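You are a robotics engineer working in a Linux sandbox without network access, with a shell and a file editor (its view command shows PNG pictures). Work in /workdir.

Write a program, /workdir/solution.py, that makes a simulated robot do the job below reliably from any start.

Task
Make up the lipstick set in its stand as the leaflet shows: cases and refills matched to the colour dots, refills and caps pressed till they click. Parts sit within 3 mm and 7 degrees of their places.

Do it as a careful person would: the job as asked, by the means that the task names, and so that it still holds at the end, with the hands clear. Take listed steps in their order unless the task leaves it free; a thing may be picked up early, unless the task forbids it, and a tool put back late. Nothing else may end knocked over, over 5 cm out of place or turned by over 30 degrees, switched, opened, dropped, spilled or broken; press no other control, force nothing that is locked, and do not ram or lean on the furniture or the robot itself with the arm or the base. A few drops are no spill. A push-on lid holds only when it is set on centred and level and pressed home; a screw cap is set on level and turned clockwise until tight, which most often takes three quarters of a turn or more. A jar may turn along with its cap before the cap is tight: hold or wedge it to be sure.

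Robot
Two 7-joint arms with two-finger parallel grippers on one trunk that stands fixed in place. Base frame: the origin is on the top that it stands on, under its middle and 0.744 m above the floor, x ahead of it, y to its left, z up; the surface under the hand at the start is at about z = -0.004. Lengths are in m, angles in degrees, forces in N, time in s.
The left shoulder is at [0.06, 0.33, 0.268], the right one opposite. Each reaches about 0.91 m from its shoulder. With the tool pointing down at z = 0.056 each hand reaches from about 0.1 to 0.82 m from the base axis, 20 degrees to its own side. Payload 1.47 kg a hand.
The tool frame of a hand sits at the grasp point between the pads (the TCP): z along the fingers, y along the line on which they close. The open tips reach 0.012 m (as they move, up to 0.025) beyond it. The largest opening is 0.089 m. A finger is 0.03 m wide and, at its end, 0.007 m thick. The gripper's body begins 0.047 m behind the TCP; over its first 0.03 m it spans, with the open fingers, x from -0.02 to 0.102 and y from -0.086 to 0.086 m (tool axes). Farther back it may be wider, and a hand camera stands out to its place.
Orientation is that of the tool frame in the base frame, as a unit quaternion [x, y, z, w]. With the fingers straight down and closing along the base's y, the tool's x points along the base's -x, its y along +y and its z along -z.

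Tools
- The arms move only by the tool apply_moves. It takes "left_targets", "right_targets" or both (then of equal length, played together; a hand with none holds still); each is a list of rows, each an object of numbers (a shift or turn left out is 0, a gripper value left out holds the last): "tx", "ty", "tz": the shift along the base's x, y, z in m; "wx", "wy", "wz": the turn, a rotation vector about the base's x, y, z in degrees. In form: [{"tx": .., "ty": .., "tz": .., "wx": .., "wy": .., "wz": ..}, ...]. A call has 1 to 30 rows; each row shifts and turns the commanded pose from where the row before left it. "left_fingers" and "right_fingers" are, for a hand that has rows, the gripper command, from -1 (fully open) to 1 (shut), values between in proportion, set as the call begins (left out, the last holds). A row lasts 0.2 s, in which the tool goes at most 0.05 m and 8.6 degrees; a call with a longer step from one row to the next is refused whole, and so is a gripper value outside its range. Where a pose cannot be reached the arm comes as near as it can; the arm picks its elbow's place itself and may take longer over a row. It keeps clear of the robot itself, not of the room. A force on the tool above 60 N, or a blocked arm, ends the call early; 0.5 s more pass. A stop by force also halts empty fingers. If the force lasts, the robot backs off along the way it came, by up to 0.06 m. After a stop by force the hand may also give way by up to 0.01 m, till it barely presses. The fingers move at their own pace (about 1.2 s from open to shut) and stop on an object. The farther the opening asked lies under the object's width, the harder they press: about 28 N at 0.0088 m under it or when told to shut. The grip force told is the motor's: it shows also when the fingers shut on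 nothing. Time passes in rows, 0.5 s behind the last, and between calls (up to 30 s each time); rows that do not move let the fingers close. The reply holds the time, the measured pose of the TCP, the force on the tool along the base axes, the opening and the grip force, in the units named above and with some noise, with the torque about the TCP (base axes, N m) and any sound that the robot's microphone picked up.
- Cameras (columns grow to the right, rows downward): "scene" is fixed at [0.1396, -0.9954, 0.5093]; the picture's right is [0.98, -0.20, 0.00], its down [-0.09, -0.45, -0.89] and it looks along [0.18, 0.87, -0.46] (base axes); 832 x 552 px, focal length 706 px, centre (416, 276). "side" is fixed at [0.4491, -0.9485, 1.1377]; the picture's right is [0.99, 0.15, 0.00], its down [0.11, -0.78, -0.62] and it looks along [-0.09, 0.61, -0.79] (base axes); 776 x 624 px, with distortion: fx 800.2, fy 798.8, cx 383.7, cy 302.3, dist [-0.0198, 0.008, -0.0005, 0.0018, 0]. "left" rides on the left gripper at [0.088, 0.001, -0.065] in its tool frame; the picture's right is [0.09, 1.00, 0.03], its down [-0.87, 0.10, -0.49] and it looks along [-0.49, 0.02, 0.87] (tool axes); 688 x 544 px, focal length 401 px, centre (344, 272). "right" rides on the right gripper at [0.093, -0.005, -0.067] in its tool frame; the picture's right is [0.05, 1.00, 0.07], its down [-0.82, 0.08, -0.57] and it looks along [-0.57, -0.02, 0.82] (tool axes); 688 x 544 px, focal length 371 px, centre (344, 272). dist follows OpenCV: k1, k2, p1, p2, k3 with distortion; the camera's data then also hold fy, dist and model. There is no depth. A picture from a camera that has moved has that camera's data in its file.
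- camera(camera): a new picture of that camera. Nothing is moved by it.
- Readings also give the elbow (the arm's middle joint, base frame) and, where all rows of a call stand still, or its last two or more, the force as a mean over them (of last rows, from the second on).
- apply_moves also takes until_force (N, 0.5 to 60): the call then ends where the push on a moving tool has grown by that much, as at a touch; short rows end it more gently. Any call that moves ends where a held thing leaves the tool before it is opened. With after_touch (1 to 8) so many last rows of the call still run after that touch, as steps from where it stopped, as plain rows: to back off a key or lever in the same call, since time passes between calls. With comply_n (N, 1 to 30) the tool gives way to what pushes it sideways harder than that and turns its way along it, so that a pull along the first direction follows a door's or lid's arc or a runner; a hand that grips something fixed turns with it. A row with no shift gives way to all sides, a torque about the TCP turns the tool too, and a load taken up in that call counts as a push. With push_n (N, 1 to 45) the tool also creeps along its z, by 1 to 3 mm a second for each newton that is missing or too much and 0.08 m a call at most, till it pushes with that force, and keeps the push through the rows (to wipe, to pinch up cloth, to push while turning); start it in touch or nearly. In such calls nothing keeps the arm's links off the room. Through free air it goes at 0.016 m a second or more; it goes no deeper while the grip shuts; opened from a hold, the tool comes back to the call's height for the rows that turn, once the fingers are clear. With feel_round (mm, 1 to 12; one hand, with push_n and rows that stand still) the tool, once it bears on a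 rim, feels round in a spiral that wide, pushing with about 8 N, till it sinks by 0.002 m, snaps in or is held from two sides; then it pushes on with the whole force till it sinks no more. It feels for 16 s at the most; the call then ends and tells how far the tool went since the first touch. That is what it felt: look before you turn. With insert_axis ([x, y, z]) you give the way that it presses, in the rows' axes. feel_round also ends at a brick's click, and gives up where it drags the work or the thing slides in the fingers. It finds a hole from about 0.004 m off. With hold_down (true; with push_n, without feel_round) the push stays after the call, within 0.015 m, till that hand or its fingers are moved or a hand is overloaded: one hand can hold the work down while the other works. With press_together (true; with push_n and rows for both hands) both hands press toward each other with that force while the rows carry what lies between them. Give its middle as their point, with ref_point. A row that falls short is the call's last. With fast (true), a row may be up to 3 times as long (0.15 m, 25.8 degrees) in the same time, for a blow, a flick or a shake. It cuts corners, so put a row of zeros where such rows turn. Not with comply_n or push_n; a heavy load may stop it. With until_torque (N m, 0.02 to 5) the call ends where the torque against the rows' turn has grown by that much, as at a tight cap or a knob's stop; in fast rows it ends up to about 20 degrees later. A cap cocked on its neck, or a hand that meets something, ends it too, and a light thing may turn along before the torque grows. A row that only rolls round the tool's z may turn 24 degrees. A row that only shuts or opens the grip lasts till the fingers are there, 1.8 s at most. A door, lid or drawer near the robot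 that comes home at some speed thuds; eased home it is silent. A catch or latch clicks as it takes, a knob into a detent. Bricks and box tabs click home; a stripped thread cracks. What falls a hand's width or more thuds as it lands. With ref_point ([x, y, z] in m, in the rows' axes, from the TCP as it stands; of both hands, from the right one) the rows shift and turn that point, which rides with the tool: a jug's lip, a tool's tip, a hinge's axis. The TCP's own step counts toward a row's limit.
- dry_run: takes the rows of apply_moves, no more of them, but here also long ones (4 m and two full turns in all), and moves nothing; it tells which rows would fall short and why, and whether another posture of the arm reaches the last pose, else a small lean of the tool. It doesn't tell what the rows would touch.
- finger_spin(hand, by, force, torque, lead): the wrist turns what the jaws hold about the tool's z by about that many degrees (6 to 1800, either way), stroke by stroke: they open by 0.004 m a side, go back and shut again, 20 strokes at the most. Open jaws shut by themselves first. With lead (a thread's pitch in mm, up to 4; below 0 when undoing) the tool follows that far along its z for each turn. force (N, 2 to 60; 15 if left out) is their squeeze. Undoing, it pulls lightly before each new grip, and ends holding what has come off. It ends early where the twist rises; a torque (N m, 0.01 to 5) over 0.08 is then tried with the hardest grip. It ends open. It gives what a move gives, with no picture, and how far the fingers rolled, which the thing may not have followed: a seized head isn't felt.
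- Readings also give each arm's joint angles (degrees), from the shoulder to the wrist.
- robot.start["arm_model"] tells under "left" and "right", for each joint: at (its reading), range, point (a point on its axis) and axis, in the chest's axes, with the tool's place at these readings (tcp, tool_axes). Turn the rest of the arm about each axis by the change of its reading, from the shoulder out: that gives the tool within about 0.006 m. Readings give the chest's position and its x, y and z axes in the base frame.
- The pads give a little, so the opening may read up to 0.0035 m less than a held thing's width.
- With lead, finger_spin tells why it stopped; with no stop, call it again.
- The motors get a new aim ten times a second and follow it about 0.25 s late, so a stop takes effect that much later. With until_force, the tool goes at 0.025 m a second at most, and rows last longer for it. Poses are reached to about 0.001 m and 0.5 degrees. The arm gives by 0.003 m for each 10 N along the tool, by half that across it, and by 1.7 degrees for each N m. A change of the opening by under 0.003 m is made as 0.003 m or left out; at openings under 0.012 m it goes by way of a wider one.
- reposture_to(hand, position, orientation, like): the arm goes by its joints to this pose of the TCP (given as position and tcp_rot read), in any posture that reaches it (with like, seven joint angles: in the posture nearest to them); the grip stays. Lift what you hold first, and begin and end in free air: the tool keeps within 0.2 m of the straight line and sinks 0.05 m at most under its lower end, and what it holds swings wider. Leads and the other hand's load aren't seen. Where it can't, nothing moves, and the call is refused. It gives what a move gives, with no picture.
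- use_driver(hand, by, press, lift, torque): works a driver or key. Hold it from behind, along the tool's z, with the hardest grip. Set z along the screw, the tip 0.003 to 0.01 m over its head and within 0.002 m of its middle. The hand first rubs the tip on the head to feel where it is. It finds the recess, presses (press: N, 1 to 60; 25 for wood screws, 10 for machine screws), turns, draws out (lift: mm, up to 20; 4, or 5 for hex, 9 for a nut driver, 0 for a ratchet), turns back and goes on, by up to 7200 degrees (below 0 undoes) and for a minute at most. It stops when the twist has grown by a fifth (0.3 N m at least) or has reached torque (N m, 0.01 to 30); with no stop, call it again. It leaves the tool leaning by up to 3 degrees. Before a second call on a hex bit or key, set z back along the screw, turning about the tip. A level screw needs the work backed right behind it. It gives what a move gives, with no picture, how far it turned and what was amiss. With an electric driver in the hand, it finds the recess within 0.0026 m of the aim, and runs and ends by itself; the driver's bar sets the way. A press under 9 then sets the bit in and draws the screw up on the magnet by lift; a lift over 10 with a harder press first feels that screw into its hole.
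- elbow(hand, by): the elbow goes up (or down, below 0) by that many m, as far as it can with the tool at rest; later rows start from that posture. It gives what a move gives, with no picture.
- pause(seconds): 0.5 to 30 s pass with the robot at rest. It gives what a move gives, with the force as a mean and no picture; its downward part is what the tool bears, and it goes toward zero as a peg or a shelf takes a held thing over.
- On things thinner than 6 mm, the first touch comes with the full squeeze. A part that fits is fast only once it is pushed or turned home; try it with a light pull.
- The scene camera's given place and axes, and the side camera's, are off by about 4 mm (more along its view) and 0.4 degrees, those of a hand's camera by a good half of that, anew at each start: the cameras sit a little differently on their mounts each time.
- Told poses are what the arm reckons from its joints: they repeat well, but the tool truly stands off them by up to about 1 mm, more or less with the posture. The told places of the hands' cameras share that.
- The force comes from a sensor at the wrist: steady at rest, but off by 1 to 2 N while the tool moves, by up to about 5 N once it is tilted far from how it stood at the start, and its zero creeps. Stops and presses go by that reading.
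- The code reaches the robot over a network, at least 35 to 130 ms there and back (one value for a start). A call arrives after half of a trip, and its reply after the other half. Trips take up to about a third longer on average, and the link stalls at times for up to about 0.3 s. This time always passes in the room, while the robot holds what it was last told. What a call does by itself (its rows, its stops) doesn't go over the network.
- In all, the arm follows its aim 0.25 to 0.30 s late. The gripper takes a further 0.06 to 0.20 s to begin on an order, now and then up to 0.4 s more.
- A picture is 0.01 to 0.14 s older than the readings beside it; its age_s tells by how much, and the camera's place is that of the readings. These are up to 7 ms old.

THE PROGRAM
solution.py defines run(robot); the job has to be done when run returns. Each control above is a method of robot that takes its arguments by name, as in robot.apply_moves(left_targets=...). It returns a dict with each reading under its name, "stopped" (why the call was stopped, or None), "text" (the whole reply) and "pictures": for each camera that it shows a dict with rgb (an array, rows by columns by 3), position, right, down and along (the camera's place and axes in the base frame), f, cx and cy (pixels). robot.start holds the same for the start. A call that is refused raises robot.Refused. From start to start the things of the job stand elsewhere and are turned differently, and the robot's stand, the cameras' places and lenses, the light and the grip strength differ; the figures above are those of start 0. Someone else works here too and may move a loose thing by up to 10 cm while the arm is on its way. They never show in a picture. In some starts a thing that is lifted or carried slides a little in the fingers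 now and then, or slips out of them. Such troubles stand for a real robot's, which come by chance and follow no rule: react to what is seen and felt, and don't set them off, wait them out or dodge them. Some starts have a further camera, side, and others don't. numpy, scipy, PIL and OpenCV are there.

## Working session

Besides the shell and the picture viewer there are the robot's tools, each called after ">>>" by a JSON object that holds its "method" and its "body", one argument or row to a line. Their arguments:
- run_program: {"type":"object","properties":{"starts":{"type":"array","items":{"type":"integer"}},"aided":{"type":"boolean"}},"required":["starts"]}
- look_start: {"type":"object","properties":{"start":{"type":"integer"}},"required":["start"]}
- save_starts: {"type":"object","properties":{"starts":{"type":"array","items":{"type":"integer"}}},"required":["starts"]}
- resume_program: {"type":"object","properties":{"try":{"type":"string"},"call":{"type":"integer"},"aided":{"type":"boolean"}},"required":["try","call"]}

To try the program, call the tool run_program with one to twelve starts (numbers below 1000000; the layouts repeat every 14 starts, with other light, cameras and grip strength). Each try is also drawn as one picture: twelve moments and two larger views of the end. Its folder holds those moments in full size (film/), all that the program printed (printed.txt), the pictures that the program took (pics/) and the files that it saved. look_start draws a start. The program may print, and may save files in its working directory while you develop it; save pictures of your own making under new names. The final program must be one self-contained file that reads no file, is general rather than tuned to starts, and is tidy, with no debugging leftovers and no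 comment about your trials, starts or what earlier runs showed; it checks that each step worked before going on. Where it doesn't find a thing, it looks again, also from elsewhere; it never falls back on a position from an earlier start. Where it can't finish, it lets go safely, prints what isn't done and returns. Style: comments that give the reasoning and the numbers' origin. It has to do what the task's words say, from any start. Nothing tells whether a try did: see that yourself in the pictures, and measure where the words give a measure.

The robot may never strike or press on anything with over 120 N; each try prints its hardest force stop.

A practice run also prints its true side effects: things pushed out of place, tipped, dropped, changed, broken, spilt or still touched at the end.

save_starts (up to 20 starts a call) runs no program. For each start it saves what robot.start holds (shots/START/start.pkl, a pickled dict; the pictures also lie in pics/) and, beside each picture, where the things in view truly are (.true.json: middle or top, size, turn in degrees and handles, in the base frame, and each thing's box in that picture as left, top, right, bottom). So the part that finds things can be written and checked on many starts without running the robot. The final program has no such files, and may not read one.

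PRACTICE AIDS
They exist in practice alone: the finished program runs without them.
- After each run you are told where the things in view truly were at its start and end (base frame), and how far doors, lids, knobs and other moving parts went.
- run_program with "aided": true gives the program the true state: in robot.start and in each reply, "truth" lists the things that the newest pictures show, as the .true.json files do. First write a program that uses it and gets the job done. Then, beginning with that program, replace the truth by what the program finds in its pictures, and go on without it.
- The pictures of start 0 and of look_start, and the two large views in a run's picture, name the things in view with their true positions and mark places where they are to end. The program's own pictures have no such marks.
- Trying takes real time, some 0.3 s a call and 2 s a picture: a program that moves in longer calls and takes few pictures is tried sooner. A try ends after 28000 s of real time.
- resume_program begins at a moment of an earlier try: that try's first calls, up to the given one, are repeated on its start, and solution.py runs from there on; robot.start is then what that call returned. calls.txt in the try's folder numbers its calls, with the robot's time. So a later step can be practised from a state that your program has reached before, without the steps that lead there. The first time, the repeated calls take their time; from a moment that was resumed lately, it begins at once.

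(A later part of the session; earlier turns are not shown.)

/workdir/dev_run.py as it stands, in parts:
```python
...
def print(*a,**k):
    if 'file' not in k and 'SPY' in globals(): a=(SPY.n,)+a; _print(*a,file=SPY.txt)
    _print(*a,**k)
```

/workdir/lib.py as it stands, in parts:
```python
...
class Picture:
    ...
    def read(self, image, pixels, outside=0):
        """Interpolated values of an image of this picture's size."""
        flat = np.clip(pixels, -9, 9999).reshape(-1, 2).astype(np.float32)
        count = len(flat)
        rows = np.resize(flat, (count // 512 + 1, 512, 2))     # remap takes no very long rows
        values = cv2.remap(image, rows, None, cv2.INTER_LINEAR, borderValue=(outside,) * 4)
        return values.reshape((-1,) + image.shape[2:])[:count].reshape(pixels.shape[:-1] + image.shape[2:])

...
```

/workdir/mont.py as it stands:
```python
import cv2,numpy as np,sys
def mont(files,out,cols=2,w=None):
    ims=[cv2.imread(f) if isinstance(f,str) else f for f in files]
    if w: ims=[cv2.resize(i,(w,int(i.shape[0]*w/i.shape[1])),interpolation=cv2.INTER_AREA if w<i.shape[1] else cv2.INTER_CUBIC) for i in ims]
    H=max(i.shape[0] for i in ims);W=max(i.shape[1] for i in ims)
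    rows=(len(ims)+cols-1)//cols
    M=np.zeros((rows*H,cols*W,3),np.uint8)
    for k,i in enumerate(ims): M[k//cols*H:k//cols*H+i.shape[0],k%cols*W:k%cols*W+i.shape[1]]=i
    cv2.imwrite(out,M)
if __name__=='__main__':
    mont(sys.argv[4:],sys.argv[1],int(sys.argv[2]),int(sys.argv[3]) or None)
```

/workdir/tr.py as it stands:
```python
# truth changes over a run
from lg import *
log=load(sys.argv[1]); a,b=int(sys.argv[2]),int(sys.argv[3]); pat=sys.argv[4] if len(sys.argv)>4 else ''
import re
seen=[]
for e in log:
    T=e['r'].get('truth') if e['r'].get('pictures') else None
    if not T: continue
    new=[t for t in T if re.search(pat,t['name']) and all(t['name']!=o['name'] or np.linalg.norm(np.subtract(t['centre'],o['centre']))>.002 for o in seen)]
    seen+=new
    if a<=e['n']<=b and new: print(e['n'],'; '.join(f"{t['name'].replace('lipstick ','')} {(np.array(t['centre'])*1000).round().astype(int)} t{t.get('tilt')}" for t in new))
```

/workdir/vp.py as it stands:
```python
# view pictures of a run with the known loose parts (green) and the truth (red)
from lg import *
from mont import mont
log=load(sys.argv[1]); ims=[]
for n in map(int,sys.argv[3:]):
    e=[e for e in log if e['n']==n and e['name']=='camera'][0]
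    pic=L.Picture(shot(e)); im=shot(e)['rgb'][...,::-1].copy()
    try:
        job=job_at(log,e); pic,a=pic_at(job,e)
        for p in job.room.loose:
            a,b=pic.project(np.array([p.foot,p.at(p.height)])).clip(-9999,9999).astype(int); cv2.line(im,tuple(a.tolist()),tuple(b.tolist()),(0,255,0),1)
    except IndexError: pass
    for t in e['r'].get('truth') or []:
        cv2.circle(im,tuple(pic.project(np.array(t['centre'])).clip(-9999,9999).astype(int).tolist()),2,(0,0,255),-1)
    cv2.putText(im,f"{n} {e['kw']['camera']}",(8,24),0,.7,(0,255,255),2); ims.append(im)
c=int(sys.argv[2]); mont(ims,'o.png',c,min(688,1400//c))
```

>>> {"method": "run_program", "body": {
  "starts": [3,5,10,23],
  "aided": true
}}

```text
start 3: the program ran to its end; ended at 1222 s after 799 calls; force stops 0; side effects: none; picture: runs/044_start3/film.png
truly, at the start (base frame, m): lipstick case middle [0.313, 0.546, 0.011], turned 172.0 degrees; lipstick case middle [0.392, 0.582, 0.011], turned 121.0 degrees; lipstick case middle [0.417, 0.424, 0.011], turned -98.0 degrees; lipstick case middle [0.221, 0.389, 0.011], turned -97.0 degrees; lip brush middle [0.309, -0.144, 0.041], turned -23.0 degrees; lipstick refill middle [0.21, -0.017, -0.002], turned 179.0 degrees; clear lipstick cap middle [0.522, 0.517, 0.002], turned -45.0 degrees; lipstick refill middle [0.434, -0.058, -0.002], turned 6.0 degrees; clear lipstick cap middle [0.356, 0.336, 0.002], turned -102.0 degrees; lipstick refill middle [0.33, -0.225, -0.002], turned 100.0 degrees; clear lipstick cap middle [0.443, 0.639, 0.002], turned -127.0 degrees; lipstick refill middle [0.146, 0.164, -0.002], turned 152.0 degrees; clear lipstick cap middle [0.22, 0.44, 0.002], turned 16.0 degrees; lipstick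 leaflet middle [0.581, 0.153, 0.124], turned -87.0 degrees; refill holder middle [0.293, -0.063, -0.001], turned -79.0 degrees; lipstick stand middle [0.269, 0.164, 0.003], turned -131.0 degrees
truly, at the end (base frame, m): lipstick case middle [0.332, 0.222, 0.02], turned 122.0 degrees; lipstick case middle [0.304, 0.191, 0.02], turned 65.0 degrees; lipstick case middle [0.276, 0.159, 0.02], turned -140.0 degrees; lipstick case middle [0.249, 0.127, 0.02], turned 117.0 degrees; lip brush middle [0.22, 0.096, 0.046], turned 40.0 degrees; lipstick refill middle [0.332, 0.222, 0.044], turned 35.0 degrees; clear lipstick cap middle [0.332, 0.222, 0.051], turned 0.0 degrees; lipstick refill middle [0.304, 0.191, 0.044], turned -126.0 degrees; clear lipstick cap middle [0.304, 0.191, 0.051], turned -161.0 degrees; lipstick refill middle [0.276, 0.159, 0.044], turned 33.0 degrees; clear lipstick cap middle [0.276, 0.159, 0.051], turned -34.0 degrees; lipstick refill middle [0.249, 0.127, 0.044], turned -131.0 degrees; clear lipstick cap middle [0.249, 0.127, 0.051], turned -160.0 degrees; lipstick stand middle [0.272, 0.165, 0.003], turned -131.0 degrees; refill holder middle [0.293, -0.063, -0.001], turned -79.0 degrees; lipstick leaflet middle [0.581, 0.153, 0.124], turned -87.0 degrees
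189 Setback: the fingers missed the refill.
307 Setback: the refill is gone from its place.
658 Setback: the hands touched as one was to pass a part to the other.
667 Setback: the hands touched as one was to pass a part to the other.
684 Setback: the hands touched as one was to pass a part to the other.
699 Setback: the cap is not where it was seen before.
785 The set is complete.
785 end cpu 105 calls 785

start 5: the program ran to its end; ended at 927 s after 609 calls; force stops 0; side effects: none; picture: runs/044_start5/film.png
truly, at the start (base frame, m): lipstick case middle [0.185, 0.135, 0.017], turned 117.0 degrees; lipstick case middle [0.2, 0.39, 0.017], turned -148.0 degrees; lipstick case middle [0.325, 0.3, 0.017], turned 37.0 degrees; lipstick case middle [0.453, 0.392, 0.017], turned 129.0 degrees; lip brush middle [0.237, -0.292, 0.047], turned -177.0 degrees; lipstick refill middle [0.382, -0.32, 0.004], turned 140.0 degrees; clear lipstick cap middle [0.242, 0.149, 0.008], turned 114.0 degrees; lipstick refill middle [0.425, -0.253, 0.004], turned 29.0 degrees; clear lipstick cap middle [0.3, 0.207, 0.008], turned 171.0 degrees; lipstick refill middle [0.335, -0.352, 0.004], turned 62.0 degrees; clear lipstick cap middle [0.422, 0.147, 0.008], turned -59.0 degrees; lipstick refill middle [0.419, -0.182, 0.004], turned -92.0 degrees; clear lipstick cap middle [0.425, 0.249, 0.008], turned 126.0 degrees; lipstick stand middle [0.32, 0.033, 0.01], turned -101.0 degrees; lipstick leaflet middle [0.636, 0.004, 0.126], turned -89.0 degrees; refill holder middle [0.201, -0.218, 0.005], turned -64.0 degrees
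truly, at the end (base frame, m): lipstick case middle [0.345, 0.109, 0.026], turned -44.0 degrees; lipstick case middle [0.337, 0.068, 0.026], turned -12.0 degrees; lipstick case middle [0.33, 0.027, 0.026], turned 26.0 degrees; lipstick case middle [0.322, -0.015, 0.026], turned 59.0 degrees; lip brush middle [0.314, -0.056, 0.052], turned 127.0 degrees; lipstick refill middle [0.345, 0.109, 0.05], turned 88.0 degrees; clear lipstick cap middle [0.345, 0.109, 0.057], turned -101.0 degrees; lipstick refill middle [0.337, 0.068, 0.05], turned -101.0 degrees; clear lipstick cap middle [0.337, 0.068, 0.057], turned -160.0 degrees; lipstick refill middle [0.33, 0.027, 0.05], turned -87.0 degrees; clear lipstick cap middle [0.33, 0.027, 0.057], turned 49.0 degrees; lipstick refill middle [0.322, -0.015, 0.05], turned 80.0 degrees; clear lipstick cap middle [0.322, -0.015, 0.057], turned -40.0 degrees; lipstick stand middle [0.323, 0.03, 0.01], turned -101.0 degrees; refill holder middle [0.201, -0.218, 0.005], turned -64.0 degrees; lipstick leaflet middle [0.636, 0.004, 0.126], turned -89.0 degrees
598 The set is complete.
598 end cpu 78 calls 598

start 10: the program ran to its end; ended at 1247 s after 780 calls; force stops 0; side effects: none; picture: runs/044_start10/film.png
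truly, at the start (base frame, m): lipstick case middle [0.143, 0.009, 0.014], turned -179.0 degrees; lipstick case middle [0.222, 0.009, 0.014], turned 38.0 degrees; lipstick case middle [0.337, 0.243, 0.014], turned 125.0 degrees; lipstick case middle [0.189, -0.035, 0.014], turned -5.0 degrees; lip brush middle [0.234, -0.536, 0.046], turned 33.0 degrees; lipstick refill middle [0.115, -0.187, 0.0], turned -41.0 degrees; clear lipstick cap middle [0.092, 0.195, 0.005], turned 3.0 degrees; clear lipstick cap middle [0.267, 0.193, 0.005], turned 99.0 degrees; lipstick refill middle [0.43, -0.018, 0.0], turned -114.0 degrees; clear lipstick cap middle [0.33, 0.032, 0.005], turned 107.0 degrees; clear lipstick cap middle [0.21, 0.068, 0.005], turned 28.0 degrees; lipstick leaflet middle [0.588, -0.204, 0.121], turned -101.0 degrees; lipstick stand middle [0.31, -0.193, 0.007], turned -110.0 degrees; refill holder middle [0.268, -0.457, 0.002], turned -113.0 degrees
truly, at the end (base frame, m): lipstick case middle [0.347, -0.115, 0.024], turned -35.0 degrees; lipstick case middle [0.333, -0.157, 0.024], turned 59.0 degrees; lipstick case middle [0.318, -0.199, 0.024], turned -57.0 degrees; lipstick case middle [0.303, -0.241, 0.024], turned 122.0 degrees; lip brush middle [0.289, -0.282, 0.051], turned -136.0 degrees; lipstick refill middle [0.347, -0.115, 0.049], turned -117.0 degrees; clear lipstick cap middle [0.347, -0.115, 0.057], turned 26.0 degrees; lipstick refill middle [0.333, -0.157, 0.049], turned 162.0 degrees; clear lipstick cap middle [0.333, -0.157, 0.057], turned 70.0 degrees; lipstick refill middle [0.318, -0.199, 0.049], turned -125.0 degrees; clear lipstick cap middle [0.318, -0.199, 0.057], turned -140.0 degrees; lipstick refill middle [0.303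, -0.241, 0.049], turned 66.0 degrees; clear lipstick cap middle [0.303, -0.241, 0.057], turned -20.0 degrees; lipstick stand middle [0.311, -0.194, 0.007], turned -109.0 degrees; lipstick leaflet middle [0.588, -0.204, 0.121], turned -101.0 degrees; refill holder middle [0.268, -0.456, 0.002], turned -113.0 degrees
767 The set is complete.
767 end cpu 97 calls 767

start 23: the program ran to its end; ended at 1209 s after 732 calls; force stops 0; side effects: none; picture: runs/044_start23/film.png
truly, at the start (base frame, m): lipstick case middle [0.017, 0.516, 0.021], turned 158.0 degrees; lipstick case middle [0.122, 0.611, 0.021], turned -30.0 degrees; lipstick case middle [0.056, 0.254, 0.021], turned 55.0 degrees; lipstick case middle [0.142, 0.485, 0.021], turned -140.0 degrees; lip brush middle [0.132, -0.225, 0.052], turned -130.0 degrees; lipstick refill middle [0.35, 0.012, 0.006], turned 121.0 degrees; clear lipstick cap middle [0.267, -0.026, 0.011], turned 117.0 degrees; lipstick refill middle [0.372, -0.099, 0.006], turned -90.0 degrees; clear lipstick cap middle [0.07, 0.535, 0.011], turned 145.0 degrees; lipstick refill middle [0.307, -0.092, 0.006], turned 57.0 degrees; clear lipstick cap middle [0.23, 0.427, 0.011], turned -109.0 degrees; lipstick refill middle [0.183, -0.02, 0.006], turned 96.0 degrees; clear lipstick cap middle [0.182, 0.435, 0.011], turned 49.0 degrees
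truly, at the end (base frame, m): lipstick case middle [0.097, 0.183, 0.03], turned 161.0 degrees; lipstick case middle [0.13, 0.155, 0.03], turned -114.0 degrees; lipstick case middle [0.165, 0.127, 0.03], turned 16.0 degrees; lipstick case middle [0.2, 0.098, 0.03], turned -177.0 degrees; lip brush middle [0.234, 0.069, 0.057], turned 115.0 degrees; lipstick refill middle [0.097, 0.183, 0.056], turned 140.0 degrees; clear lipstick cap middle [0.097, 0.183, 0.063], turned -54.0 degrees; lipstick refill middle [0.13, 0.155, 0.056], turned -54.0 degrees; clear lipstick cap middle [0.13, 0.155, 0.063], turned 81.0 degrees; lipstick refill middle [0.165, 0.127, 0.056], turned 125.0 degrees; clear lipstick cap middle [0.165, 0.127, 0.063], turned -115.0 degrees; lipstick refill middle [0.2, 0.098, 0.056], turned 142.0 degrees; clear lipstick cap middle [0.2, 0.098, 0.063], turned -85.0 degrees; lipstick stand middle [0.159, 0.121, 0.013], turned -40.0 degrees; lipstick leaflet middle [0.47, 0.273, 0.127], turned -79.0 degrees; refill holder middle [0.109, -0.141, 0.008], turned -75.0 degrees
46 Setback: no free pose for the right arm.
46 Setback: no free pose for the right arm.
46 Setback: no free pose for the right arm.
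95 Setback: the case is not where it was seen before.
129 Setback: there is no room to grasp the case.
723 The set is complete.
723 end cpu 171 calls 723
```

```bash
cd /workdir && ./st 044_start3 044_start5 044_start10 044_start23; ./sl 044_start3 640 690 170 | grep -v repos; ./ov 044_start23 130 | head -40
```

```text
044_start3: |cas 0.5 |cas -0.2 |cas -0.2 |cas -0.3 |ref 1.9 sn21 |ref !189 |ref -0.0 sn22 |ref 2.0 sn21 |ref !307 |ref 0.4 sn20 |cap 0.2* draw5 1.9 sn34 |cap 0.3 draw5 0.3 draw5 1.8 sn33 |cap 1.8 sn38 |cap !658 !667 !684 put_ |cap !699 |cap 1.8 sn39 |bru 0.7
044_start5: |cas -0.3 |cas 0.2 |cas 0.7 |cas 0.5 |ref 2.7 sn10 |ref 2.2 sn10 |ref sn0 2.1 |ref 1.9 sn9 |cap 1.4 sn39 |cap 0.1 draw5 1.4 sn38 |cap 1.5 sn36 |cap 1.4* sn41 |bru -0.3
044_start10: |cas 0.3*** |cas 0.4*** |cas -0.1 |cas 0.3**** |ref 2.1 sn15 |ref 1.2 sn13 |ref 1.5 sn14 |ref 1.3 sn14 |cap -0.1 draw5 0.1 draw5 1.6 sn38 |cap 0.2 draw5 0.1 draw5 1.7 sn39 |cap 0.2 draw5 1.6 sn38 |cap put_ |cap 1.7 sn35 |bru 0.8
044_start23: |cas !46 !46 !46 put_ |cas 0.7* |cas !95 |cas 0.3 |cas !129 |cas -0.2** |cas -0.2 |ref 2.9 sn14 |ref 1.4 sn10 |ref 3.0 sn9 |ref 4.2 sn16 |cap sn0 0.1* |cap 0.1 draw5 0.2 draw5 sn0 1.2 |cap 0.0 draw5 sn0 1.1** |cap 1.4 sn0 |bru 0.4
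640 l fin=1 -> [458.3 658.5 19.7] F [-0.3, -0.1, -0.4] w 0.0208 
641 l [ 0. 0. 65.6] -> [458.1 658.7 85.9] F [-0.6, -0.2, -0.9] w 0.0205 
[633-641] take cap [0.4439 0.641 0.0013] left 0s
642 r fin=0.077 -> [529.7 59.2 265.6] F [0.2, 0.5, -0.2] w 0.0408 
653 camera left hand_over
654 camera right hand_over
 held cap 2 change [-3.8 -0.1 -4.1] 1.9 err(tool) [ 0.3 0.8 -19.9] 48.8
655 r [ 0.2 -0.8 5.2] -> [379.3 -81.1 168.3] F [-2.3, 0.0, 2.2] w 0.0408 
656 r [ 4.7 14.4 -14.9] for=5 -> [383.8 -66.6 152.6] F [-2.5, -0.1, 2.1] w 0.0408 
657 r [ 4.6 13.4 -13.3] for=4 -> [384.9 -62.7 149.2] F [-2.1, -0.1, 1.7] w 0.0408 ['stop']
658 r [ -6.6 -18.1 19. ] -> [378.8 -80.7 168.2] F [-2.3, 0.0, 1.8] w 0.0408 
[642-658] hand_over left EXC 3s
658 Setback: the hands touched as one was to pass a part to the other.
662 camera left hand_over
663 camera right hand_over
 held cap 2 change [-1.5 0. 0.9] -2.1 err(tool) [ -1.2 0.2 -20.2] 51.1
664 r [-0.1 -0.9 1.2] -> [378.5 -10.1 164.3] F [-2.4, 0.1, 1.7] w 0.0408 
665 r [ 4.5 13.3 -14.1] for=5 -> [382.7 3.2 150.7] F [-2.3, 0.0, 2.3] w 0.0408 
666 r [ 4.8 13.4 -14.5] for=4 -> [384.6 7.3 146.4] F [-2.0, 0.2, 2.3] w 0.0408 ['stop']
667 r [ -6.2 -17.1 18.2] -> [377.7 -10.3 164.6] F [-2.4, 0.1, 1.7] w 0.0408 
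[659-667] hand_over left EXC 2s
667 Setback: the hands touched as one was to pass a part to the other.
679 camera left hand_over
680 camera right hand_over
 held cap 2 change [ 0.1 -0.1 0.4] 2.1 err(tool) [ -1.3 -0.2 -18.2] 48.9
681 r [ 0.1 -1.2 -0.6] -> [421.2 -80.3 163.3] F [-1.8, -2.1, 1.6] w 0.0408 
682 r [ -4.9 14. -15. ] for=5 -> [416. -65.5 147.4] F [-1.4, -1.6, 1.8] w 0.0408 
683 r [ -4.3 12.5 -13.3] for=4 -> [415.2 -61.6 143.3] F [-1.7, -1.9, 1.9] w 0.0408 ['stop']
684 r [ 6.8 -18.6 19.8] -> [422.2 -81. 163.6] F [-1.7, -1.8, 1.6] w 0.0408 
[668-684] hand_over left EXC 3s
684 Setback: the hands touched as one was to pass a part to the other.
689 l [ -0.4 -0.2 -44.6] for=5 -> [403.3 -52.8 49.2] F [-0.6, 0.1, -0.7] w 0.0205 ['stop']
690 l fin=0.26 -> [403.2 -53. 50. ] F [-0.2, -0.1, -0.6] w 0.0325 
[1-14] find_blocks [ 0.1552 0.1206 -0.0024] -39.9 1.045 [[1.19, -0.18], [0.71, 0.5], [0.55, -0.29], [0.52, -0.78]] 4s
[15-21] gather case [[0.054, 0.252, 0.53, -0.11], [0.118, 0.612, 0.73, 0.48], [0.139, 0.485, 0.43, -0.2], [0.012, 0.515, 0.92, 0.1
[22-23] gather brush [[0.13, -0.225, 0.0, 0.0]] 3s
[24-46] take case [0.0534 0.2574 0.0186] right 5s
46 Setback: no free pose for the right arm.
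46 Setback: no free pose for the right arm.
46 Setback: no free pose for the right arm.
[47-53] put_down right None 0s
[57-66] take case [0.2968 0.1519 0.0186] right 2s
[77-84] sink True dz 0.7 aside [-0.5 -0.8] 0s
[87-95] take case [0.1442 0.4856 0.0186] EXC 2s
95 Setback: the case is not where it was seen before.
[96-103] take case [0.018 0.5176 0.0186] left 1s
[113-115] sink True dz 0.3 aside [ 0.7 -0.1] 0s
[118-129] take case [0.1185 0.6124 0.0186] EXC 63s
129 Setback: there is no room to grasp the case.
[130-141] take case [0.1425 0.4877 0.0186] left 1s
[155-168] sink True dz -0.2 aside [-1.5 -0.6] 0s
[171-182] take case [0.1201 0.6126 0.0186] left 1s
[194-196] sink True dz -0.2 aside [0.1 0.8] 0s
[199-207] take refill [ 0.1831 -0.0185 0.0042] right 2s
[233-235] sink True dz 2.9 aside [ 0.1 -0.2] 0s
247 l F [1.1, 1.0, 13.5] w 0.0133 ['heard: snap']
[251-259] take refill [0.35 0.0125 0.0042] right 1s
[288-290] sink True dz 1.4 aside [ 0.4 -0.3] 0s
302 l F [-0.5, 0.9, 10.5] w 0.0133 ['heard: snap']
[306-316] take refill [ 0.3067 -0.09 0.0042] left 2s
[341-343] sink True dz 3.0 aside [-0.5 0.4] 0s
355 r F [-0.4, 0.6, 8.8] w 0.0133 ['heard: snap']
[359-369] take refill [ 0.3729 -0.0988 0.0042] left 1s
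[397-399] sink True dz 4.2 aside [0.4 0.4] 0s
412 r F [-0.2, -0.5, 15.8] w 0.0133 ['heard: snap']
[416-426] take cap [ 0.2678 -0.0249 0.0088] left 1s
465 r for=4 F [-0.9, -0.8, 0.0] w 0.0223 ['heard: snap', 'stop']
[458-465] sink True dz 0.1 aside [ 1. -0.8] 0s
[468-481] take cap [0.1824 0.4354 0.0088] left 1s
[513-515] sink True dz 0.1 aside [-0.9 0.8] 0s
[516-520] draw_off right True 0s
[534-536] sink True dz 0.2 aside [-0.4 0.3] 0s
[537-541] draw_off right True 0s
```

```bash
cd /workdir && ./sl 044_start3 633 642 150; python tr.py 044_start3 600 700 cap; python vp.py 044_start3 3 636 653 654
```

```text
633 l fin=0.17 -> [329.9 220.4 161. ] F [-0.3, -0.2, -0.6] w 0.0367 
634 repos l -> [456. 656.1 85.1] F [-0.4, -0.1, -0.5] w 0.0367 
636 camera left take
637 l [1.5 2.4 0.2] -> [457.2 658.1 85.3] F [-0.4, 0.0, -0.7] w 0.0367 
638 l [ 0.2 0.3 -45. ] for=5 -> [456.9 658.5 40.6] F [-0.3, 0.0, -0.6] w 0.0367 
639 l [ 0.6 -0. -20.3] for=4 -> [458.3 658.3 19.5] F [-0.4, 0.0, -0.5] w 0.0367 
640 l fin=1 -> [458.3 658.5 19.7] F [-0.3, -0.1, -0.4] w 0.0208 
641 l [ 0. 0. 65.6] -> [458.1 658.7 85.9] F [-0.6, -0.2, -0.9] w 0.0205 
[633-641] take cap [0.4439 0.641 0.0013] left 0s
642 r fin=0.077 -> [529.7 59.2 265.6] F [0.2, 0.5, -0.2] w 0.0408 
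617 clear cap [332 222  52] t0
653 clear cap [390 -48 107] t96
662 clear cap [389  21 103] t94
679 clear cap [410 -47 102] t96
694 clear cap [402 -44   2] t90
```

View /workdir/o.png

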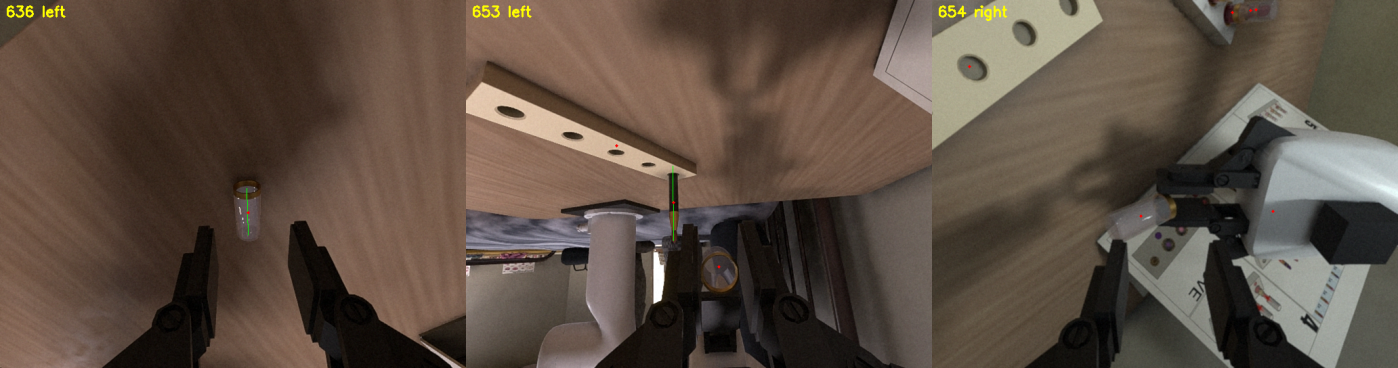

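```bash
cd /workdir && awk 'length>120{print FILENAME":"FNR": "length}' src/*.py | tr '\n' ' '; python - <<'E'
import ast,re,collections
s=open('lib.py').read(); t=ast.parse(s)
names=collections.Counter(re.findall(r'[A-Za-z_]\w*',re.sub(r'#.*','',s)))
for n in ast.walk(t):
    if isinstance(n,(ast.FunctionDef,ast.ClassDef)) and names[n.name]<2: print('unused',n.name)
    if isinstance(n,ast.Name) and isinstance(n.ctx,ast.Store) and names[n.id]<2: print('unused var',n.id)
    if isinstance(n,ast.alias) and names[n.asname or n.name]<2: print('unused import',n.name)
    if isinstance(n,ast.FunctionDef):
        st={x.id for x in ast.walk(n) if isinstance(x,ast.Name) and isinstance(x.ctx,ast.Store)}|{a.arg for a in n.args.args}
        ld={x.id for x in ast.walk(n) if isinstance(x,ast.Name) and isinstance(x.ctx,ast.Load)}
        if st-ld-{'_','self'}: print(n.name,st-ld-{'_','self'})
E
```

```text
src/d_arm.py:87: 121 src/d_arm.py:95: 125 src/e_picture.py:47: 129 src/e_picture.py:54: 123 src/e_picture.py:159: 126 src/f1_stand.py:85: 124 src/f2_parts.py:10: 122 src/f2_parts.py:86: 123 src/f2_parts.py:135: 128 src/f2_parts.py:173: 121 src/f2_parts.py:185: 124 src/f2_parts.py:199: 127 src/f2_parts.py:249: 121 src/f2_parts.py:251: 127 src/g_eyes.py:16: 123 src/g_eyes.py:67: 124 src/g_eyes.py:183: 126 src/g_eyes.py:198: 123 src/g_eyes.py:226: 129 src/h_grasps.py:81: 123 src/h_grasps.py:87: 128 src/h_grasps.py:101: 139 src/i_job.py:259: 134 
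```

>>> {"method": "run_program", "body": {
  "starts": [100,101,102,103,104,105,106],
  "aided": true
}}

```text
start 100: the program ran to its end; ended at 1034 s after 648 calls; force stops 0; side effects: none; picture: runs/045_start100/film.png
truly, at the start (base frame, m): lipstick case middle [0.437, 0.531, 0.015], turned 90.0 degrees; lipstick case middle [0.134, 0.205, 0.015], turned 147.0 degrees; lipstick case middle [0.322, 0.298, 0.015], turned -109.0 degrees; lipstick case middle [0.352, 0.262, 0.015], turned 16.0 degrees; lip brush middle [0.205, -0.205, 0.045], turned 175.0 degrees; lipstick refill middle [0.171, -0.113, 0.001], turned 121.0 degrees; clear lipstick cap middle [0.497, 0.295, 0.006], turned 112.0 degrees; lipstick refill middle [0.387, -0.068, 0.001], turned 153.0 degrees; clear lipstick cap middle [0.382, 0.227, 0.006], turned -163.0 degrees; lipstick refill middle [0.065, -0.092, 0.001], turned -77.0 degrees; clear lipstick cap middle [0.438, 0.304, 0.006], turned -90.0 degrees; lipstick refill middle [0.132, -0.042, 0.001], turned 35.0 degrees; clear lipstick cap middle [0.559, 0.38, 0.006], turned -6.0 degrees; lipstick leaflet middle [0.606, 0.041, 0.118], turned -110.0 degrees; lipstick stand middle [0.294, 0.128, 0.007], turned -57.0 degrees; refill holder middle [0.227, -0.125, 0.003], turned -105.0 degrees
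truly, at the end (base frame, m): lipstick case middle [0.256, 0.203, 0.024], turned -161.0 degrees; lipstick case middle [0.279, 0.166, 0.024], turned -14.0 degrees; lipstick case middle [0.302, 0.131, 0.024], turned -105.0 degrees; lipstick case middle [0.325, 0.096, 0.024], turned 94.0 degrees; lip brush middle [0.349, 0.06, 0.05], turned 135.0 degrees; lipstick refill middle [0.256, 0.203, 0.048], turned -56.0 degrees; clear lipstick cap middle [0.256, 0.203, 0.056], turned -117.0 degrees; lipstick refill middle [0.279, 0.166, 0.048], turned -55.0 degrees; clear lipstick cap middle [0.279, 0.166, 0.056], turned 122.0 degrees; lipstick refill middle [0.302, 0.131, 0.048], turned -43.0 degrees; clear lipstick cap middle [0.302, 0.131, 0.056], turned 32.0 degrees; lipstick refill middle [0.325, 0.096, 0.048], turned 122.0 degrees; clear lipstick cap middle [0.325, 0.096, 0.056], turned -145.0 degrees; lipstick leaflet middle [0.606, 0.041, 0.118], turned -110.0 degrees; lipstick stand middle [0.295, 0.128, 0.007], turned -57.0 degrees; refill holder middle [0.229, -0.125, 0.003], turned -105.0 degrees
640 The set is complete.
640 end cpu 87 calls 640

start 101: the program ran to its end; ended at 1050 s after 659 calls; force stops 0; side effects: none; picture: runs/045_start101/film.png
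truly, at the start (base frame, m): lipstick case middle [0.313, 0.546, 0.011], turned 172.0 degrees; lipstick case middle [0.392, 0.582, 0.011], turned 121.0 degrees; lipstick case middle [0.417, 0.424, 0.011], turned -98.0 degrees; lipstick case middle [0.221, 0.389, 0.011], turned -97.0 degrees; lip brush middle [0.309, -0.144, 0.041], turned -23.0 degrees; lipstick refill middle [0.21, -0.017, -0.002], turned 179.0 degrees; clear lipstick cap middle [0.522, 0.517, 0.002], turned -45.0 degrees; lipstick refill middle [0.434, -0.058, -0.002], turned 6.0 degrees; clear lipstick cap middle [0.356, 0.336, 0.002], turned -102.0 degrees; lipstick refill middle [0.33, -0.225, -0.002], turned 100.0 degrees; clear lipstick cap middle [0.443, 0.639, 0.002], turned -127.0 degrees; lipstick refill middle [0.146, 0.164, -0.002], turned 152.0 degrees; clear lipstick cap middle [0.22, 0.44, 0.002], turned 16.0 degrees; lipstick leaflet middle [0.581, 0.153, 0.124], turned -87.0 degrees; lipstick stand middle [0.269, 0.164, 0.003], turned -131.0 degrees; refill holder middle [0.293, -0.063, -0.001], turned -79.0 degrees
truly, at the end (base frame, m): lipstick case middle [0.33, 0.219, 0.02], turned 131.0 degrees; lipstick case middle [0.303, 0.187, 0.02], turned 66.0 degrees; lipstick case middle [0.275, 0.155, 0.02], turned -18.0 degrees; lipstick case middle [0.248, 0.124, 0.02], turned 86.0 degrees; lip brush middle [0.22, 0.093, 0.046], turned 100.0 degrees; lipstick refill middle [0.33, 0.219, 0.044], turned -131.0 degrees; clear lipstick cap middle [0.33, 0.219, 0.051], turned 136.0 degrees; lipstick refill middle [0.303, 0.187, 0.044], turned -145.0 degrees; clear lipstick cap middle [0.303, 0.187, 0.051], turned -159.0 degrees; lipstick refill middle [0.275, 0.155, 0.044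], turned -145.0 degrees; clear lipstick cap middle [0.275, 0.155, 0.051], turned -10.0 degrees; lipstick refill middle [0.248, 0.124, 0.044], turned -146.0 degrees; clear lipstick cap middle [0.248, 0.124, 0.051], turned -106.0 degrees; refill holder middle [0.293, -0.063, -0.001], turned -79.0 degrees; lipstick stand middle [0.271, 0.162, 0.003], turned -131.0 degrees; lipstick leaflet middle [0.587, 0.152, 0.124], turned -88.0 degrees
426 Setback: the cap is not where it was seen before.
650 The set is complete.
650 end cpu 82 calls 650

start 102: the program ran to its end; ended at 1264 s after 810 calls; force stops 0; side effects: none; picture: runs/045_start102/film.png
truly, at the start (base frame, m): lipstick case middle [0.447, 0.133, 0.016], turned 103.0 degrees; lipstick case middle [0.285, 0.323, 0.016], turned -52.0 degrees; lipstick case middle [0.313, 0.222, 0.016], turned -108.0 degrees; lipstick case middle [0.484, 0.037, 0.016], turned 109.0 degrees; lip brush middle [0.216, -0.434, 0.046], turned 111.0 degrees; lipstick refill middle [0.14, -0.125, 0.002], turned -51.0 degrees; clear lipstick cap middle [0.417, 0.036, 0.006], turned 43.0 degrees; lipstick refill middle [0.141, -0.25, 0.002], turned 50.0 degrees; clear lipstick cap middle [0.06, 0.217, 0.006], turned -19.0 degrees; lipstick refill middle [0.44, -0.311, 0.002], turned 136.0 degrees; clear lipstick cap middle [0.4, -0.032, 0.006], turned -60.0 degrees; lipstick refill middle [0.174, -0.292, 0.002], turned -31.0 degrees; clear lipstick cap middle [0.267, 0.164, 0.006], turned 175.0 degrees; lipstick leaflet middle [0.637, -0.166, 0.128], turned -96.0 degrees; lipstick stand middle [0.317, -0.091, 0.008], turned -80.0 degrees; refill holder middle [0.259, -0.363, 0.003], turned -121.0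 degrees
truly, at the end (base frame, m): lipstick case middle [0.31, -0.008, 0.025], turned 66.0 degrees; lipstick case middle [0.317, -0.05, 0.025], turned -30.0 degrees; lipstick case middle [0.325, -0.091, 0.025], turned 27.0 degrees; lipstick case middle [0.332, -0.134, 0.025], turned 87.0 degrees; lip brush middle [0.34, -0.176, 0.051], turned 91.0 degrees; lipstick refill middle [0.31, -0.008, 0.049], turned -87.0 degrees; clear lipstick cap middle [0.31, -0.008, 0.056], turned -126.0 degrees; lipstick refill middle [0.317, -0.05, 0.049], turned 69.0 degrees; clear lipstick cap middle [0.317, -0.05, 0.056], turned 83.0 degrees; lipstick refill middle [0.325, -0.091, 0.049], turned -60.0 degrees; clear lipstick cap middle [0.325, -0.091, 0.056], turned 40.0 degrees; lipstick refill middle [0.332, -0.134, 0.049], turned -109.0 degrees; clear lipstick cap middle [0.332, -0.134, 0.056], turned 129.0 degrees; lipstick leaflet middle [0.637, -0.166, 0.128], turned -96.0 degrees; lipstick stand middle [0.317, -0.091, 0.008], turned -80.0 degrees; refill holder middle [0.259, -0.363, 0.003], turned -121.0 degrees
546 Setback: the cap does not go into its place.
561 Setback: the cap does not go into its place.
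797 The set is complete.
797 end cpu 112 calls 797

start 103: the program ran to its end; ended at 908 s after 597 calls; force stops 0; side effects: none; picture: runs/045_start103/film.png
truly, at the start (base frame, m): lipstick case middle [0.185, 0.135, 0.017], turned 117.0 degrees; lipstick case middle [0.2, 0.39, 0.017], turned -148.0 degrees; lipstick case middle [0.325, 0.3, 0.017], turned 37.0 degrees; lipstick case middle [0.453, 0.392, 0.017], turned 129.0 degrees; lip brush middle [0.237, -0.292, 0.047], turned -177.0 degrees; lipstick refill middle [0.382, -0.32, 0.004], turned 140.0 degrees; clear lipstick cap middle [0.242, 0.149, 0.008], turned 114.0 degrees; lipstick refill middle [0.425, -0.253, 0.004], turned 29.0 degrees; clear lipstick cap middle [0.3, 0.207, 0.008], turned 171.0 degrees; lipstick refill middle [0.335, -0.352, 0.004], turned 62.0 degrees; clear lipstick cap middle [0.422, 0.147, 0.008], turned -59.0 degrees; lipstick refill middle [0.419, -0.182, 0.004], turned -92.0 degrees; clear lipstick cap middle [0.425, 0.249, 0.008], turned 126.0 degrees; lipstick leaflet middle [0.636, 0.004, 0.126], turned -89.0 degrees; lipstick stand middle [0.32, 0.033, 0.01], turned -101.0 degrees
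truly, at the end (base frame, m): lipstick case middle [0.343, 0.111, 0.026], turned 91.0 degrees; lipstick case middle [0.335, 0.069, 0.026], turned -9.0 degrees; lipstick case middle [0.326, 0.029, 0.026], turned 26.0 degrees; lipstick case middle [0.318, -0.012, 0.026], turned 57.0 degrees; lip brush middle [0.309, -0.054, 0.052], turned 127.0 degrees; lipstick refill middle [0.343, 0.111, 0.05], turned 90.0 degrees; clear lipstick cap middle [0.343, 0.111, 0.057], turned 51.0 degrees; lipstick refill middle [0.335, 0.069, 0.05], turned -101.0 degrees; clear lipstick cap middle [0.335, 0.069, 0.057], turned -161.0 degrees; lipstick refill middle [0.326, 0.029, 0.05], turned -86.0 degrees; clear lipstick cap middle [0.326, 0.029, 0.057], turned -57.0 degrees; lipstick refill middle [0.318, -0.012, 0.05], turned -102.0 degrees; clear lipstick cap middle [0.318, -0.012, 0.057], turned -38.0 degrees; lipstick stand middle [0.319, 0.032, 0.01], turned -102.0 degrees; refill holder middle [0.201, -0.218, 0.005], turned -64.0 degrees; lipstick leaflet middle [0.636, 0.004, 0.126], turned -89.0 degrees
586 The set is complete.
586 end cpu 79 calls 586

start 104: the program ran to its end; ended at 1159 s after 741 calls; force stops 0; side effects: none; picture: runs/045_start104/film.png
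truly, at the start (base frame, m): lipstick case middle [0.388, 0.137, 0.02], turned -46.0 degrees; lipstick case middle [0.29, 0.216, 0.02], turned -19.0 degrees; lipstick case middle [0.358, 0.084, 0.02], turned 154.0 degrees; lipstick case middle [0.244, 0.067, 0.02], turned 153.0 degrees; lip brush middle [0.403, -0.514, 0.051], turned 25.0 degrees; lipstick refill middle [0.13, -0.136, 0.006], turned 11.0 degrees; clear lipstick cap middle [0.206, 0.159, 0.01], turned -90.0 degrees; lipstick refill middle [0.356, -0.291, 0.006], turned -117.0 degrees; clear lipstick cap middle [0.091, -0.018, 0.01], turned 10.0 degrees; lipstick refill middle [0.413, -0.252, 0.006], turned -49.0 degrees; clear lipstick cap middle [0.156, -0.051, 0.01], turned 62.0 degrees; lipstick refill middle [0.3, -0.477, 0.006], turned 142.0 degrees; clear lipstick cap middle [0.022, 0.103, 0.01], turned -173.0 degrees; lipstick leaflet middle [0.632, -0.081, 0.125], turned -88.0 degrees; lipstick stand middle [0.306, -0.087, 0.012], turned -117.0 degrees; refill holder middle [0.408, -0.429, 0.007], turned -94.0 degrees
truly, at the end (base frame, m): lipstick case middle [0.362, -0.011, 0.03], turned -67.0 degrees; lipstick case middle [0.341, -0.05, 0.03], turned -18.0 degrees; lipstick case middle [0.321, -0.089, 0.03], turned 155.0 degrees; lipstick case middle [0.3, -0.127, 0.03], turned 141.0 degrees; lip brush middle [0.28, -0.166, 0.056], turned -140.0 degrees; lipstick refill middle [0.362, -0.011, 0.054], turned 69.0 degrees; clear lipstick cap middle [0.362, -0.011, 0.062], turned 104.0 degrees; lipstick refill middle [0.341, -0.05, 0.054], turned -48.0 degrees; clear lipstick cap middle [0.341, -0.05, 0.062], turned 47.0 degrees; lipstick refill middle [0.321, -0.089, 0.054],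 turned -114.0 degrees; clear lipstick cap middle [0.321, -0.089, 0.062], turned 35.0 degrees; lipstick refill middle [0.3, -0.127, 0.054], turned 77.0 degrees; clear lipstick cap middle [0.3, -0.127, 0.062], turned -42.0 degrees; lipstick stand middle [0.315, -0.083, 0.012], turned -118.0 degrees; lipstick leaflet middle [0.632, -0.081, 0.125], turned -88.0 degrees; refill holder middle [0.408, -0.429, 0.007], turned -94.0 degrees
199 Setback: the fingers missed the refill.
251 Setback: the refill is gone from its place.
546 Setback: the cap slipped out of the right hand.
578 Setback: the cap slipped out of the left hand.
724 The set is complete.
724 end cpu 104 calls 724

start 105: the program ran to its end; ended at 1646 s after 842 calls; force stops 0; side effects: none; picture: runs/045_start105/film.png
truly, at the start (base frame, m): lipstick case middle [0.164, 0.028, 0.017], turned -121.0 degrees; lipstick case middle [0.292, 0.152, 0.017], turned -141.0 degrees; lipstick case middle [0.104, 0.168, 0.017], turned -174.0 degrees; lipstick case middle [0.124, -0.112, 0.017], turned -36.0 degrees; lip brush middle [0.296, -0.494, 0.047], turned -170.0 degrees; lipstick refill middle [0.126, -0.26, 0.003], turned -144.0 degrees; clear lipstick cap middle [0.338, -0.02, 0.007], turned -122.0 degrees; lipstick refill middle [0.175, -0.279, 0.003], turned 66.0 degrees; clear lipstick cap middle [0.339, 0.076, 0.007], turned -173.0 degrees; lipstick refill middle [0.471, -0.398, 0.003], turned 163.0 degrees; clear lipstick cap middle [0.061, 0.102, 0.007], turned -106.0 degrees; lipstick refill middle [0.377, -0.33, 0.003], turned 144.0 degrees; clear lipstick cap middle [0.259, 0.095, 0.007], turned 119.0 degrees; lipstick leaflet middle [0.518, -0.107, 0.121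], turned -106.0 degrees; refill holder middle [0.304, -0.411, 0.004], turned -95.0 degrees; lipstick stand middle [0.285, -0.167, 0.009], turned -76.0 degrees
truly, at the end (base frame, m): lipstick case middle [0.272, -0.085, 0.026], turned 14.0 degrees; lipstick case middle [0.283, -0.126, 0.026], turned -174.0 degrees; lipstick case middle [0.293, -0.168, 0.026], turned 126.0 degrees; lipstick case middle [0.303, -0.209, 0.026], turned -124.0 degrees; lip brush middle [0.296, -0.494, 0.047], turned -170.0 degrees; lipstick refill middle [0.272, -0.085, 0.05], turned 77.0 degrees; clear lipstick cap middle [0.272, -0.085, 0.057], turned -132.0 degrees; lipstick refill middle [0.283, -0.126, 0.05], turned 133.0 degrees; clear lipstick cap middle [0.283, -0.126, 0.057], turned 154.0 degrees; lipstick refill middle [0.293, -0.168, 0.05], turned 97.0 degrees; clear lipstick cap middle [0.275, -0.005, 0.019], turned -173.0 degrees; lipstick refill middle [0.303, -0.209, 0.05], turned 135.0 degrees; clear lipstick cap middle [0.303, -0.209, 0.057], turned -57.0 degrees; lipstick leaflet middle [0.518, -0.107, 0.121], turned -106.0 degrees; lipstick stand middle [0.285, -0.167, 0.009], turned -76.0 degrees; refill holder middle [0.304, -0.411, 0.004], turned -95.0 degrees
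644 Setback: the cap slipped out of the left hand.
671 Setback: no cap is to be seen.
692 Setback: no cap is to be seen.
732 Setback: no cap is to be seen.
764 Setback: no cap is to be seen.
797 Setback: no cap is to be seen.
827 Setback: no cap is to be seen.
827 The job is given up: no cap is to be seen.
827 Not done: cap in place 3, brush in place 5.
827 end cpu 550 calls 827

start 106: the program ran to its end; ended at 1234 s after 822 calls; force stops 0; side effects: none; picture: runs/045_start106/film.png
truly, at the start (base frame, m): lipstick case middle [0.403, 0.214, 0.017], turned -66.0 degrees; lipstick case middle [0.082, 0.181, 0.017], turned 46.0 degrees; lipstick case middle [0.328, 0.069, 0.017], turned 150.0 degrees; lipstick case middle [0.256, 0.064, 0.017], turned 89.0 degrees; lip brush middle [0.09, -0.517, 0.049], turned -119.0 degrees; lipstick refill middle [0.293, -0.308, 0.003], turned 2.0 degrees; clear lipstick cap middle [0.412, 0.125, 0.008], turned 172.0 degrees; lipstick refill middle [0.389, -0.391, 0.003], turned -55.0 degrees; clear lipstick cap middle [0.383, -0.014, 0.008], turned -168.0 degrees; lipstick refill middle [0.316, -0.373, 0.003], turned -113.0 degrees; clear lipstick cap middle [0.235, 0.016, 0.008], turned 154.0 degrees; lipstick refill middle [0.212, -0.519, 0.003], turned 54.0 degrees; clear lipstick cap middle [0.153, 0.111, 0.008], turned 68.0 degrees; lipstick leaflet middle [0.531, -0.226, 0.123], turned -84.0 degrees; lipstick stand middle [0.218, -0.169, 0.01], turned -129.0 degrees
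truly, at the end (base frame, m): lipstick case middle [0.279, -0.107, 0.027], turned -95.0 degrees; lipstick case middle [0.251, -0.141, 0.027], turned -113.0 degrees; lipstick case middle [0.223, -0.175, 0.027], turned -69.0 degrees; lipstick case middle [0.195, -0.21, 0.027], turned -102.0 degrees; lip brush middle [0.167, -0.245, 0.054], turned 67.0 degrees; lipstick refill middle [0.279, -0.107, 0.052], turned 46.0 degrees; clear lipstick cap middle [0.279, -0.107, 0.06], turned -172.0 degrees; lipstick refill middle [0.251, -0.141, 0.052], turned 53.0 degrees; clear lipstick cap middle [0.251, -0.141, 0.06], turned -46.0 degrees; lipstick refill middle [0.223, -0.175, 0.052], turned 51.0 degrees; clear lipstick cap middle [0.223, -0.175, 0.06], turned 55.0 degrees; lipstick refill middle [0.195, -0.21, 0.052], turned 61.0 degrees; clear lipstick cap middle [0.195, -0.21, 0.06], turned -156.0 degrees; lipstick stand middle [0.218, -0.169, 0.01], turned -129.0 degrees; lipstick leaflet middle [0.531, -0.226, 0.123], turned -84.0 degrees; refill holder middle [0.147, -0.453, 0.005], turned -132.0 degrees
811 The set is complete.
811 end cpu 104 calls 811
```

```bash
cd /workdir && ./st 045_start10{0,1,2,3,4,5,6}; python tr.py 045_start105 630 830 cap; python tr.py 045_start101 0 830 leaflet;  python tr.py 045_start104 0 830 stand; cat vz.py v_surf.py; python vz.py 045_start105 .275 -.005 12
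```

```text
045_start100: |cas -0.7 |cas 0.0 |cas -0.2 |cas 0.1 |ref sn0 0.9 |ref put_ |ref 3.0 sn12 |ref put_ |ref 2.7 sn14 |ref put_ |ref 0.8 sn9 |cap 0.3 draw5 sn0 1.1* |cap 0.1 draw5 1.7 sn10 |cap 1.7 sn1 |cap sn0 0.7 |bru -1.6
045_start101: |cas -0.0 |cas 0.3 |cas -0.3 |cas 0.3 |ref 1.4 sn22 |ref 1.3 sn14 |ref 1.5 sn24 |ref 1.4 sn22 |cap 0.1 draw5 1.8 sn25 |cap !426 |cap 1.5 sn31 |cap 1.7 sn32 |cap 1.5 sn22 |bru -0.0
045_start102: |cas -0.7** |cas -0.3* |cas 0.6*** |cas -0.2 |ref sn1 2.2 |ref put_ |ref sn0 2.9 |ref put_ |ref sn-1 2.0 |ref sn0 2.6 |cap 0.2 draw5 0.1 draw5 1.5********** sn36 |cap 26.7X !546 26.8X !561 1.6* sn39 |cap 0.3 draw5 1.6 sn36 |cap put_ |cap 1.8 sn26 |bru 0.2
045_start103: |cas 0.5 |cas 0.2 |cas 0.4 |cas 0.4 |ref sn-1 2.0 |ref sn1 1.1 |ref sn-1 3.4 |ref sn-1 1.0 |cap 1.5******* sn26 |cap 0.3 draw5 1.7 sn29 |cap 2.1 sn38 |cap 1.6 sn30 |bru 1.0*
045_start104: |cas -0.1 |cas -0.3 |cas 0.1 |cas -0.6 |ref sn1 -0.1 |ref sn0 1.5 |ref !199 |ref sn1 0.3 |ref !251 |ref sn1 1.4 |cap 0.5 -0.2** draw31 0.3** draw5 1.3 sn18 |cap put_ |cap 0.4 draw5 1.5 sn22 |cap th0 !546 |cap th0 !578 |cap 1.8 sn22 |cap 1.3 sn18 |bru 0.0
045_start105: |cas -0.1 |cas -0.1 |cas -0.4 |cas 0.5 |ref put_ |ref put_ |ref 2.0 sn13 |ref put_ |ref 1.9 sn13 |ref 1.8 sn10 |ref 2.6 sn15 |cap 1.3* sn9 |cap 1.5**** sn11 |cap 0.3 draw5 1.6 sn0 |cap th-1 !644 !671 !692 !732 !764 !797 !827
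045_start106: |cas 0.8 |cas 0.4****** |cas 0.9 |cas -1.2* |ref 3.1 sn10 |ref 2.6 sn12 |ref 3.7 sn11 |ref 2.3 sn14 |cap 0.4 draw5 0.3****** draw5 1.3 sn29 |cap put_ |cap 0.2 draw5 1.6 sn34 |cap 0.5* draw5 1.4** sn36 |cap 1.8 sn34 |bru -0.8
635 clear cap [350  66 122] t45
646 clear cap [275  -5  19] t0
0 leaflet [581 153 124] t0
355 leaflet [587 152 124] t0
0 stand [306 -87  12] t0
193 stand [308 -86  12] t0
341 stand [310 -84  12] t0
397 stand [312 -84  12] t0
499 stand [313 -82  12] t0
691 stand [315 -83  12] t0
# zoom on a point in all pictures of a run that show it: vz.py run x y max [run x y max ...]
from lg import *
from mont import mont
ims=[]; A=sys.argv[1:]
for run,x,y,m in zip(A[::4],A[1::4],A[2::4],A[3::4]):
    log=load(run); P=np.array([float(x),float(y),.003]); c=[]
    for e in log:
        if e['name']!='camera': continue
        if not any(np.linalg.norm((t['centre']-P)[:2])<.02 for t in e['r'].get('truth') or []): continue
        pic=L.Picture(shot(e)); u=pic.project(P); d=np.linalg.norm(pic.origin-P)
        if 50<u[0]<640 and 50<u[1]<400: c.append((d,e,u))
    for d,e,u in sorted(c,key=lambda c:c[0])[:int(m)]:
        r=int(.06*390/d); im=cv2.getRectSubPix(shot(e)['rgb'][...,::-1].copy(),(2*r,2*r),tuple(u.tolist()))
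        im=cv2.resize(im,(280,280),interpolation=cv2.INTER_CUBIC); cv2.putText(im,f"{run[-2:]}:{e['n']}",(4,18),0,.6,(0,255,255),2); ims.append(im)
mont(ims,'o.png',4)
from lg import *
from lg import _Un
def panel(run,n,pt,r=70):
    log=load(run); e=[e for e in log if e['name']=='camera' and e['n']==n][0]
    try: job=job_at(log,e)
    except IndexError:
        s=[x for x in log if x['name']=='state'][0]
        job=_Un(io.BytesIO(s['kw']['job'])).load(); job.arms[0].readings.update(e['st'])
    room=job.room; room.loose=[]
    pic,a=pic_at(job,e); S=L.Surfaces(pic,room); shown=S.update()
    u,v=pic.project(np.array(pt)).round().astype(int)
    def crop(im):
        im=cv2.copyMakeBorder(im,300,300,300,300,0); return cv2.resize(im[v+300-r:v+300+r,u+300-r:u+300+r],(300,300),interpolation=cv2.INTER_CUBIC)
    g=lambda m:np.repeat(((m.clip(-1,1)+1)*127).astype(np.uint8)[...,None],3,2)
    rgb=pic.rgb.astype(np.uint8)[...,::-1].copy(); ov=rgb.copy(); ov[S.picture.hidden]=ov[S.picture.hidden]*.7+np.array([70,0,0])
    for P in shown:
        for x in pic.project(L.outline(pic,P.kind,P.scale,P.foot[None],P.axis[None])[0][0]): cv2.circle(ov,tuple(x.round().astype(int)),0,(0,255,0))
    return np.hstack([crop(rgb),crop(ov)]+[crop(g(S.maps[k])) for k in('gold','colour','clear')])
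a=sys.argv[1:]
cv2.imwrite('o.png',np.vstack([panel(x.split(',')[0],int(x.split(',')[1]),[float(y) for y in x.split(',')[2:]]) for x in a]))
```

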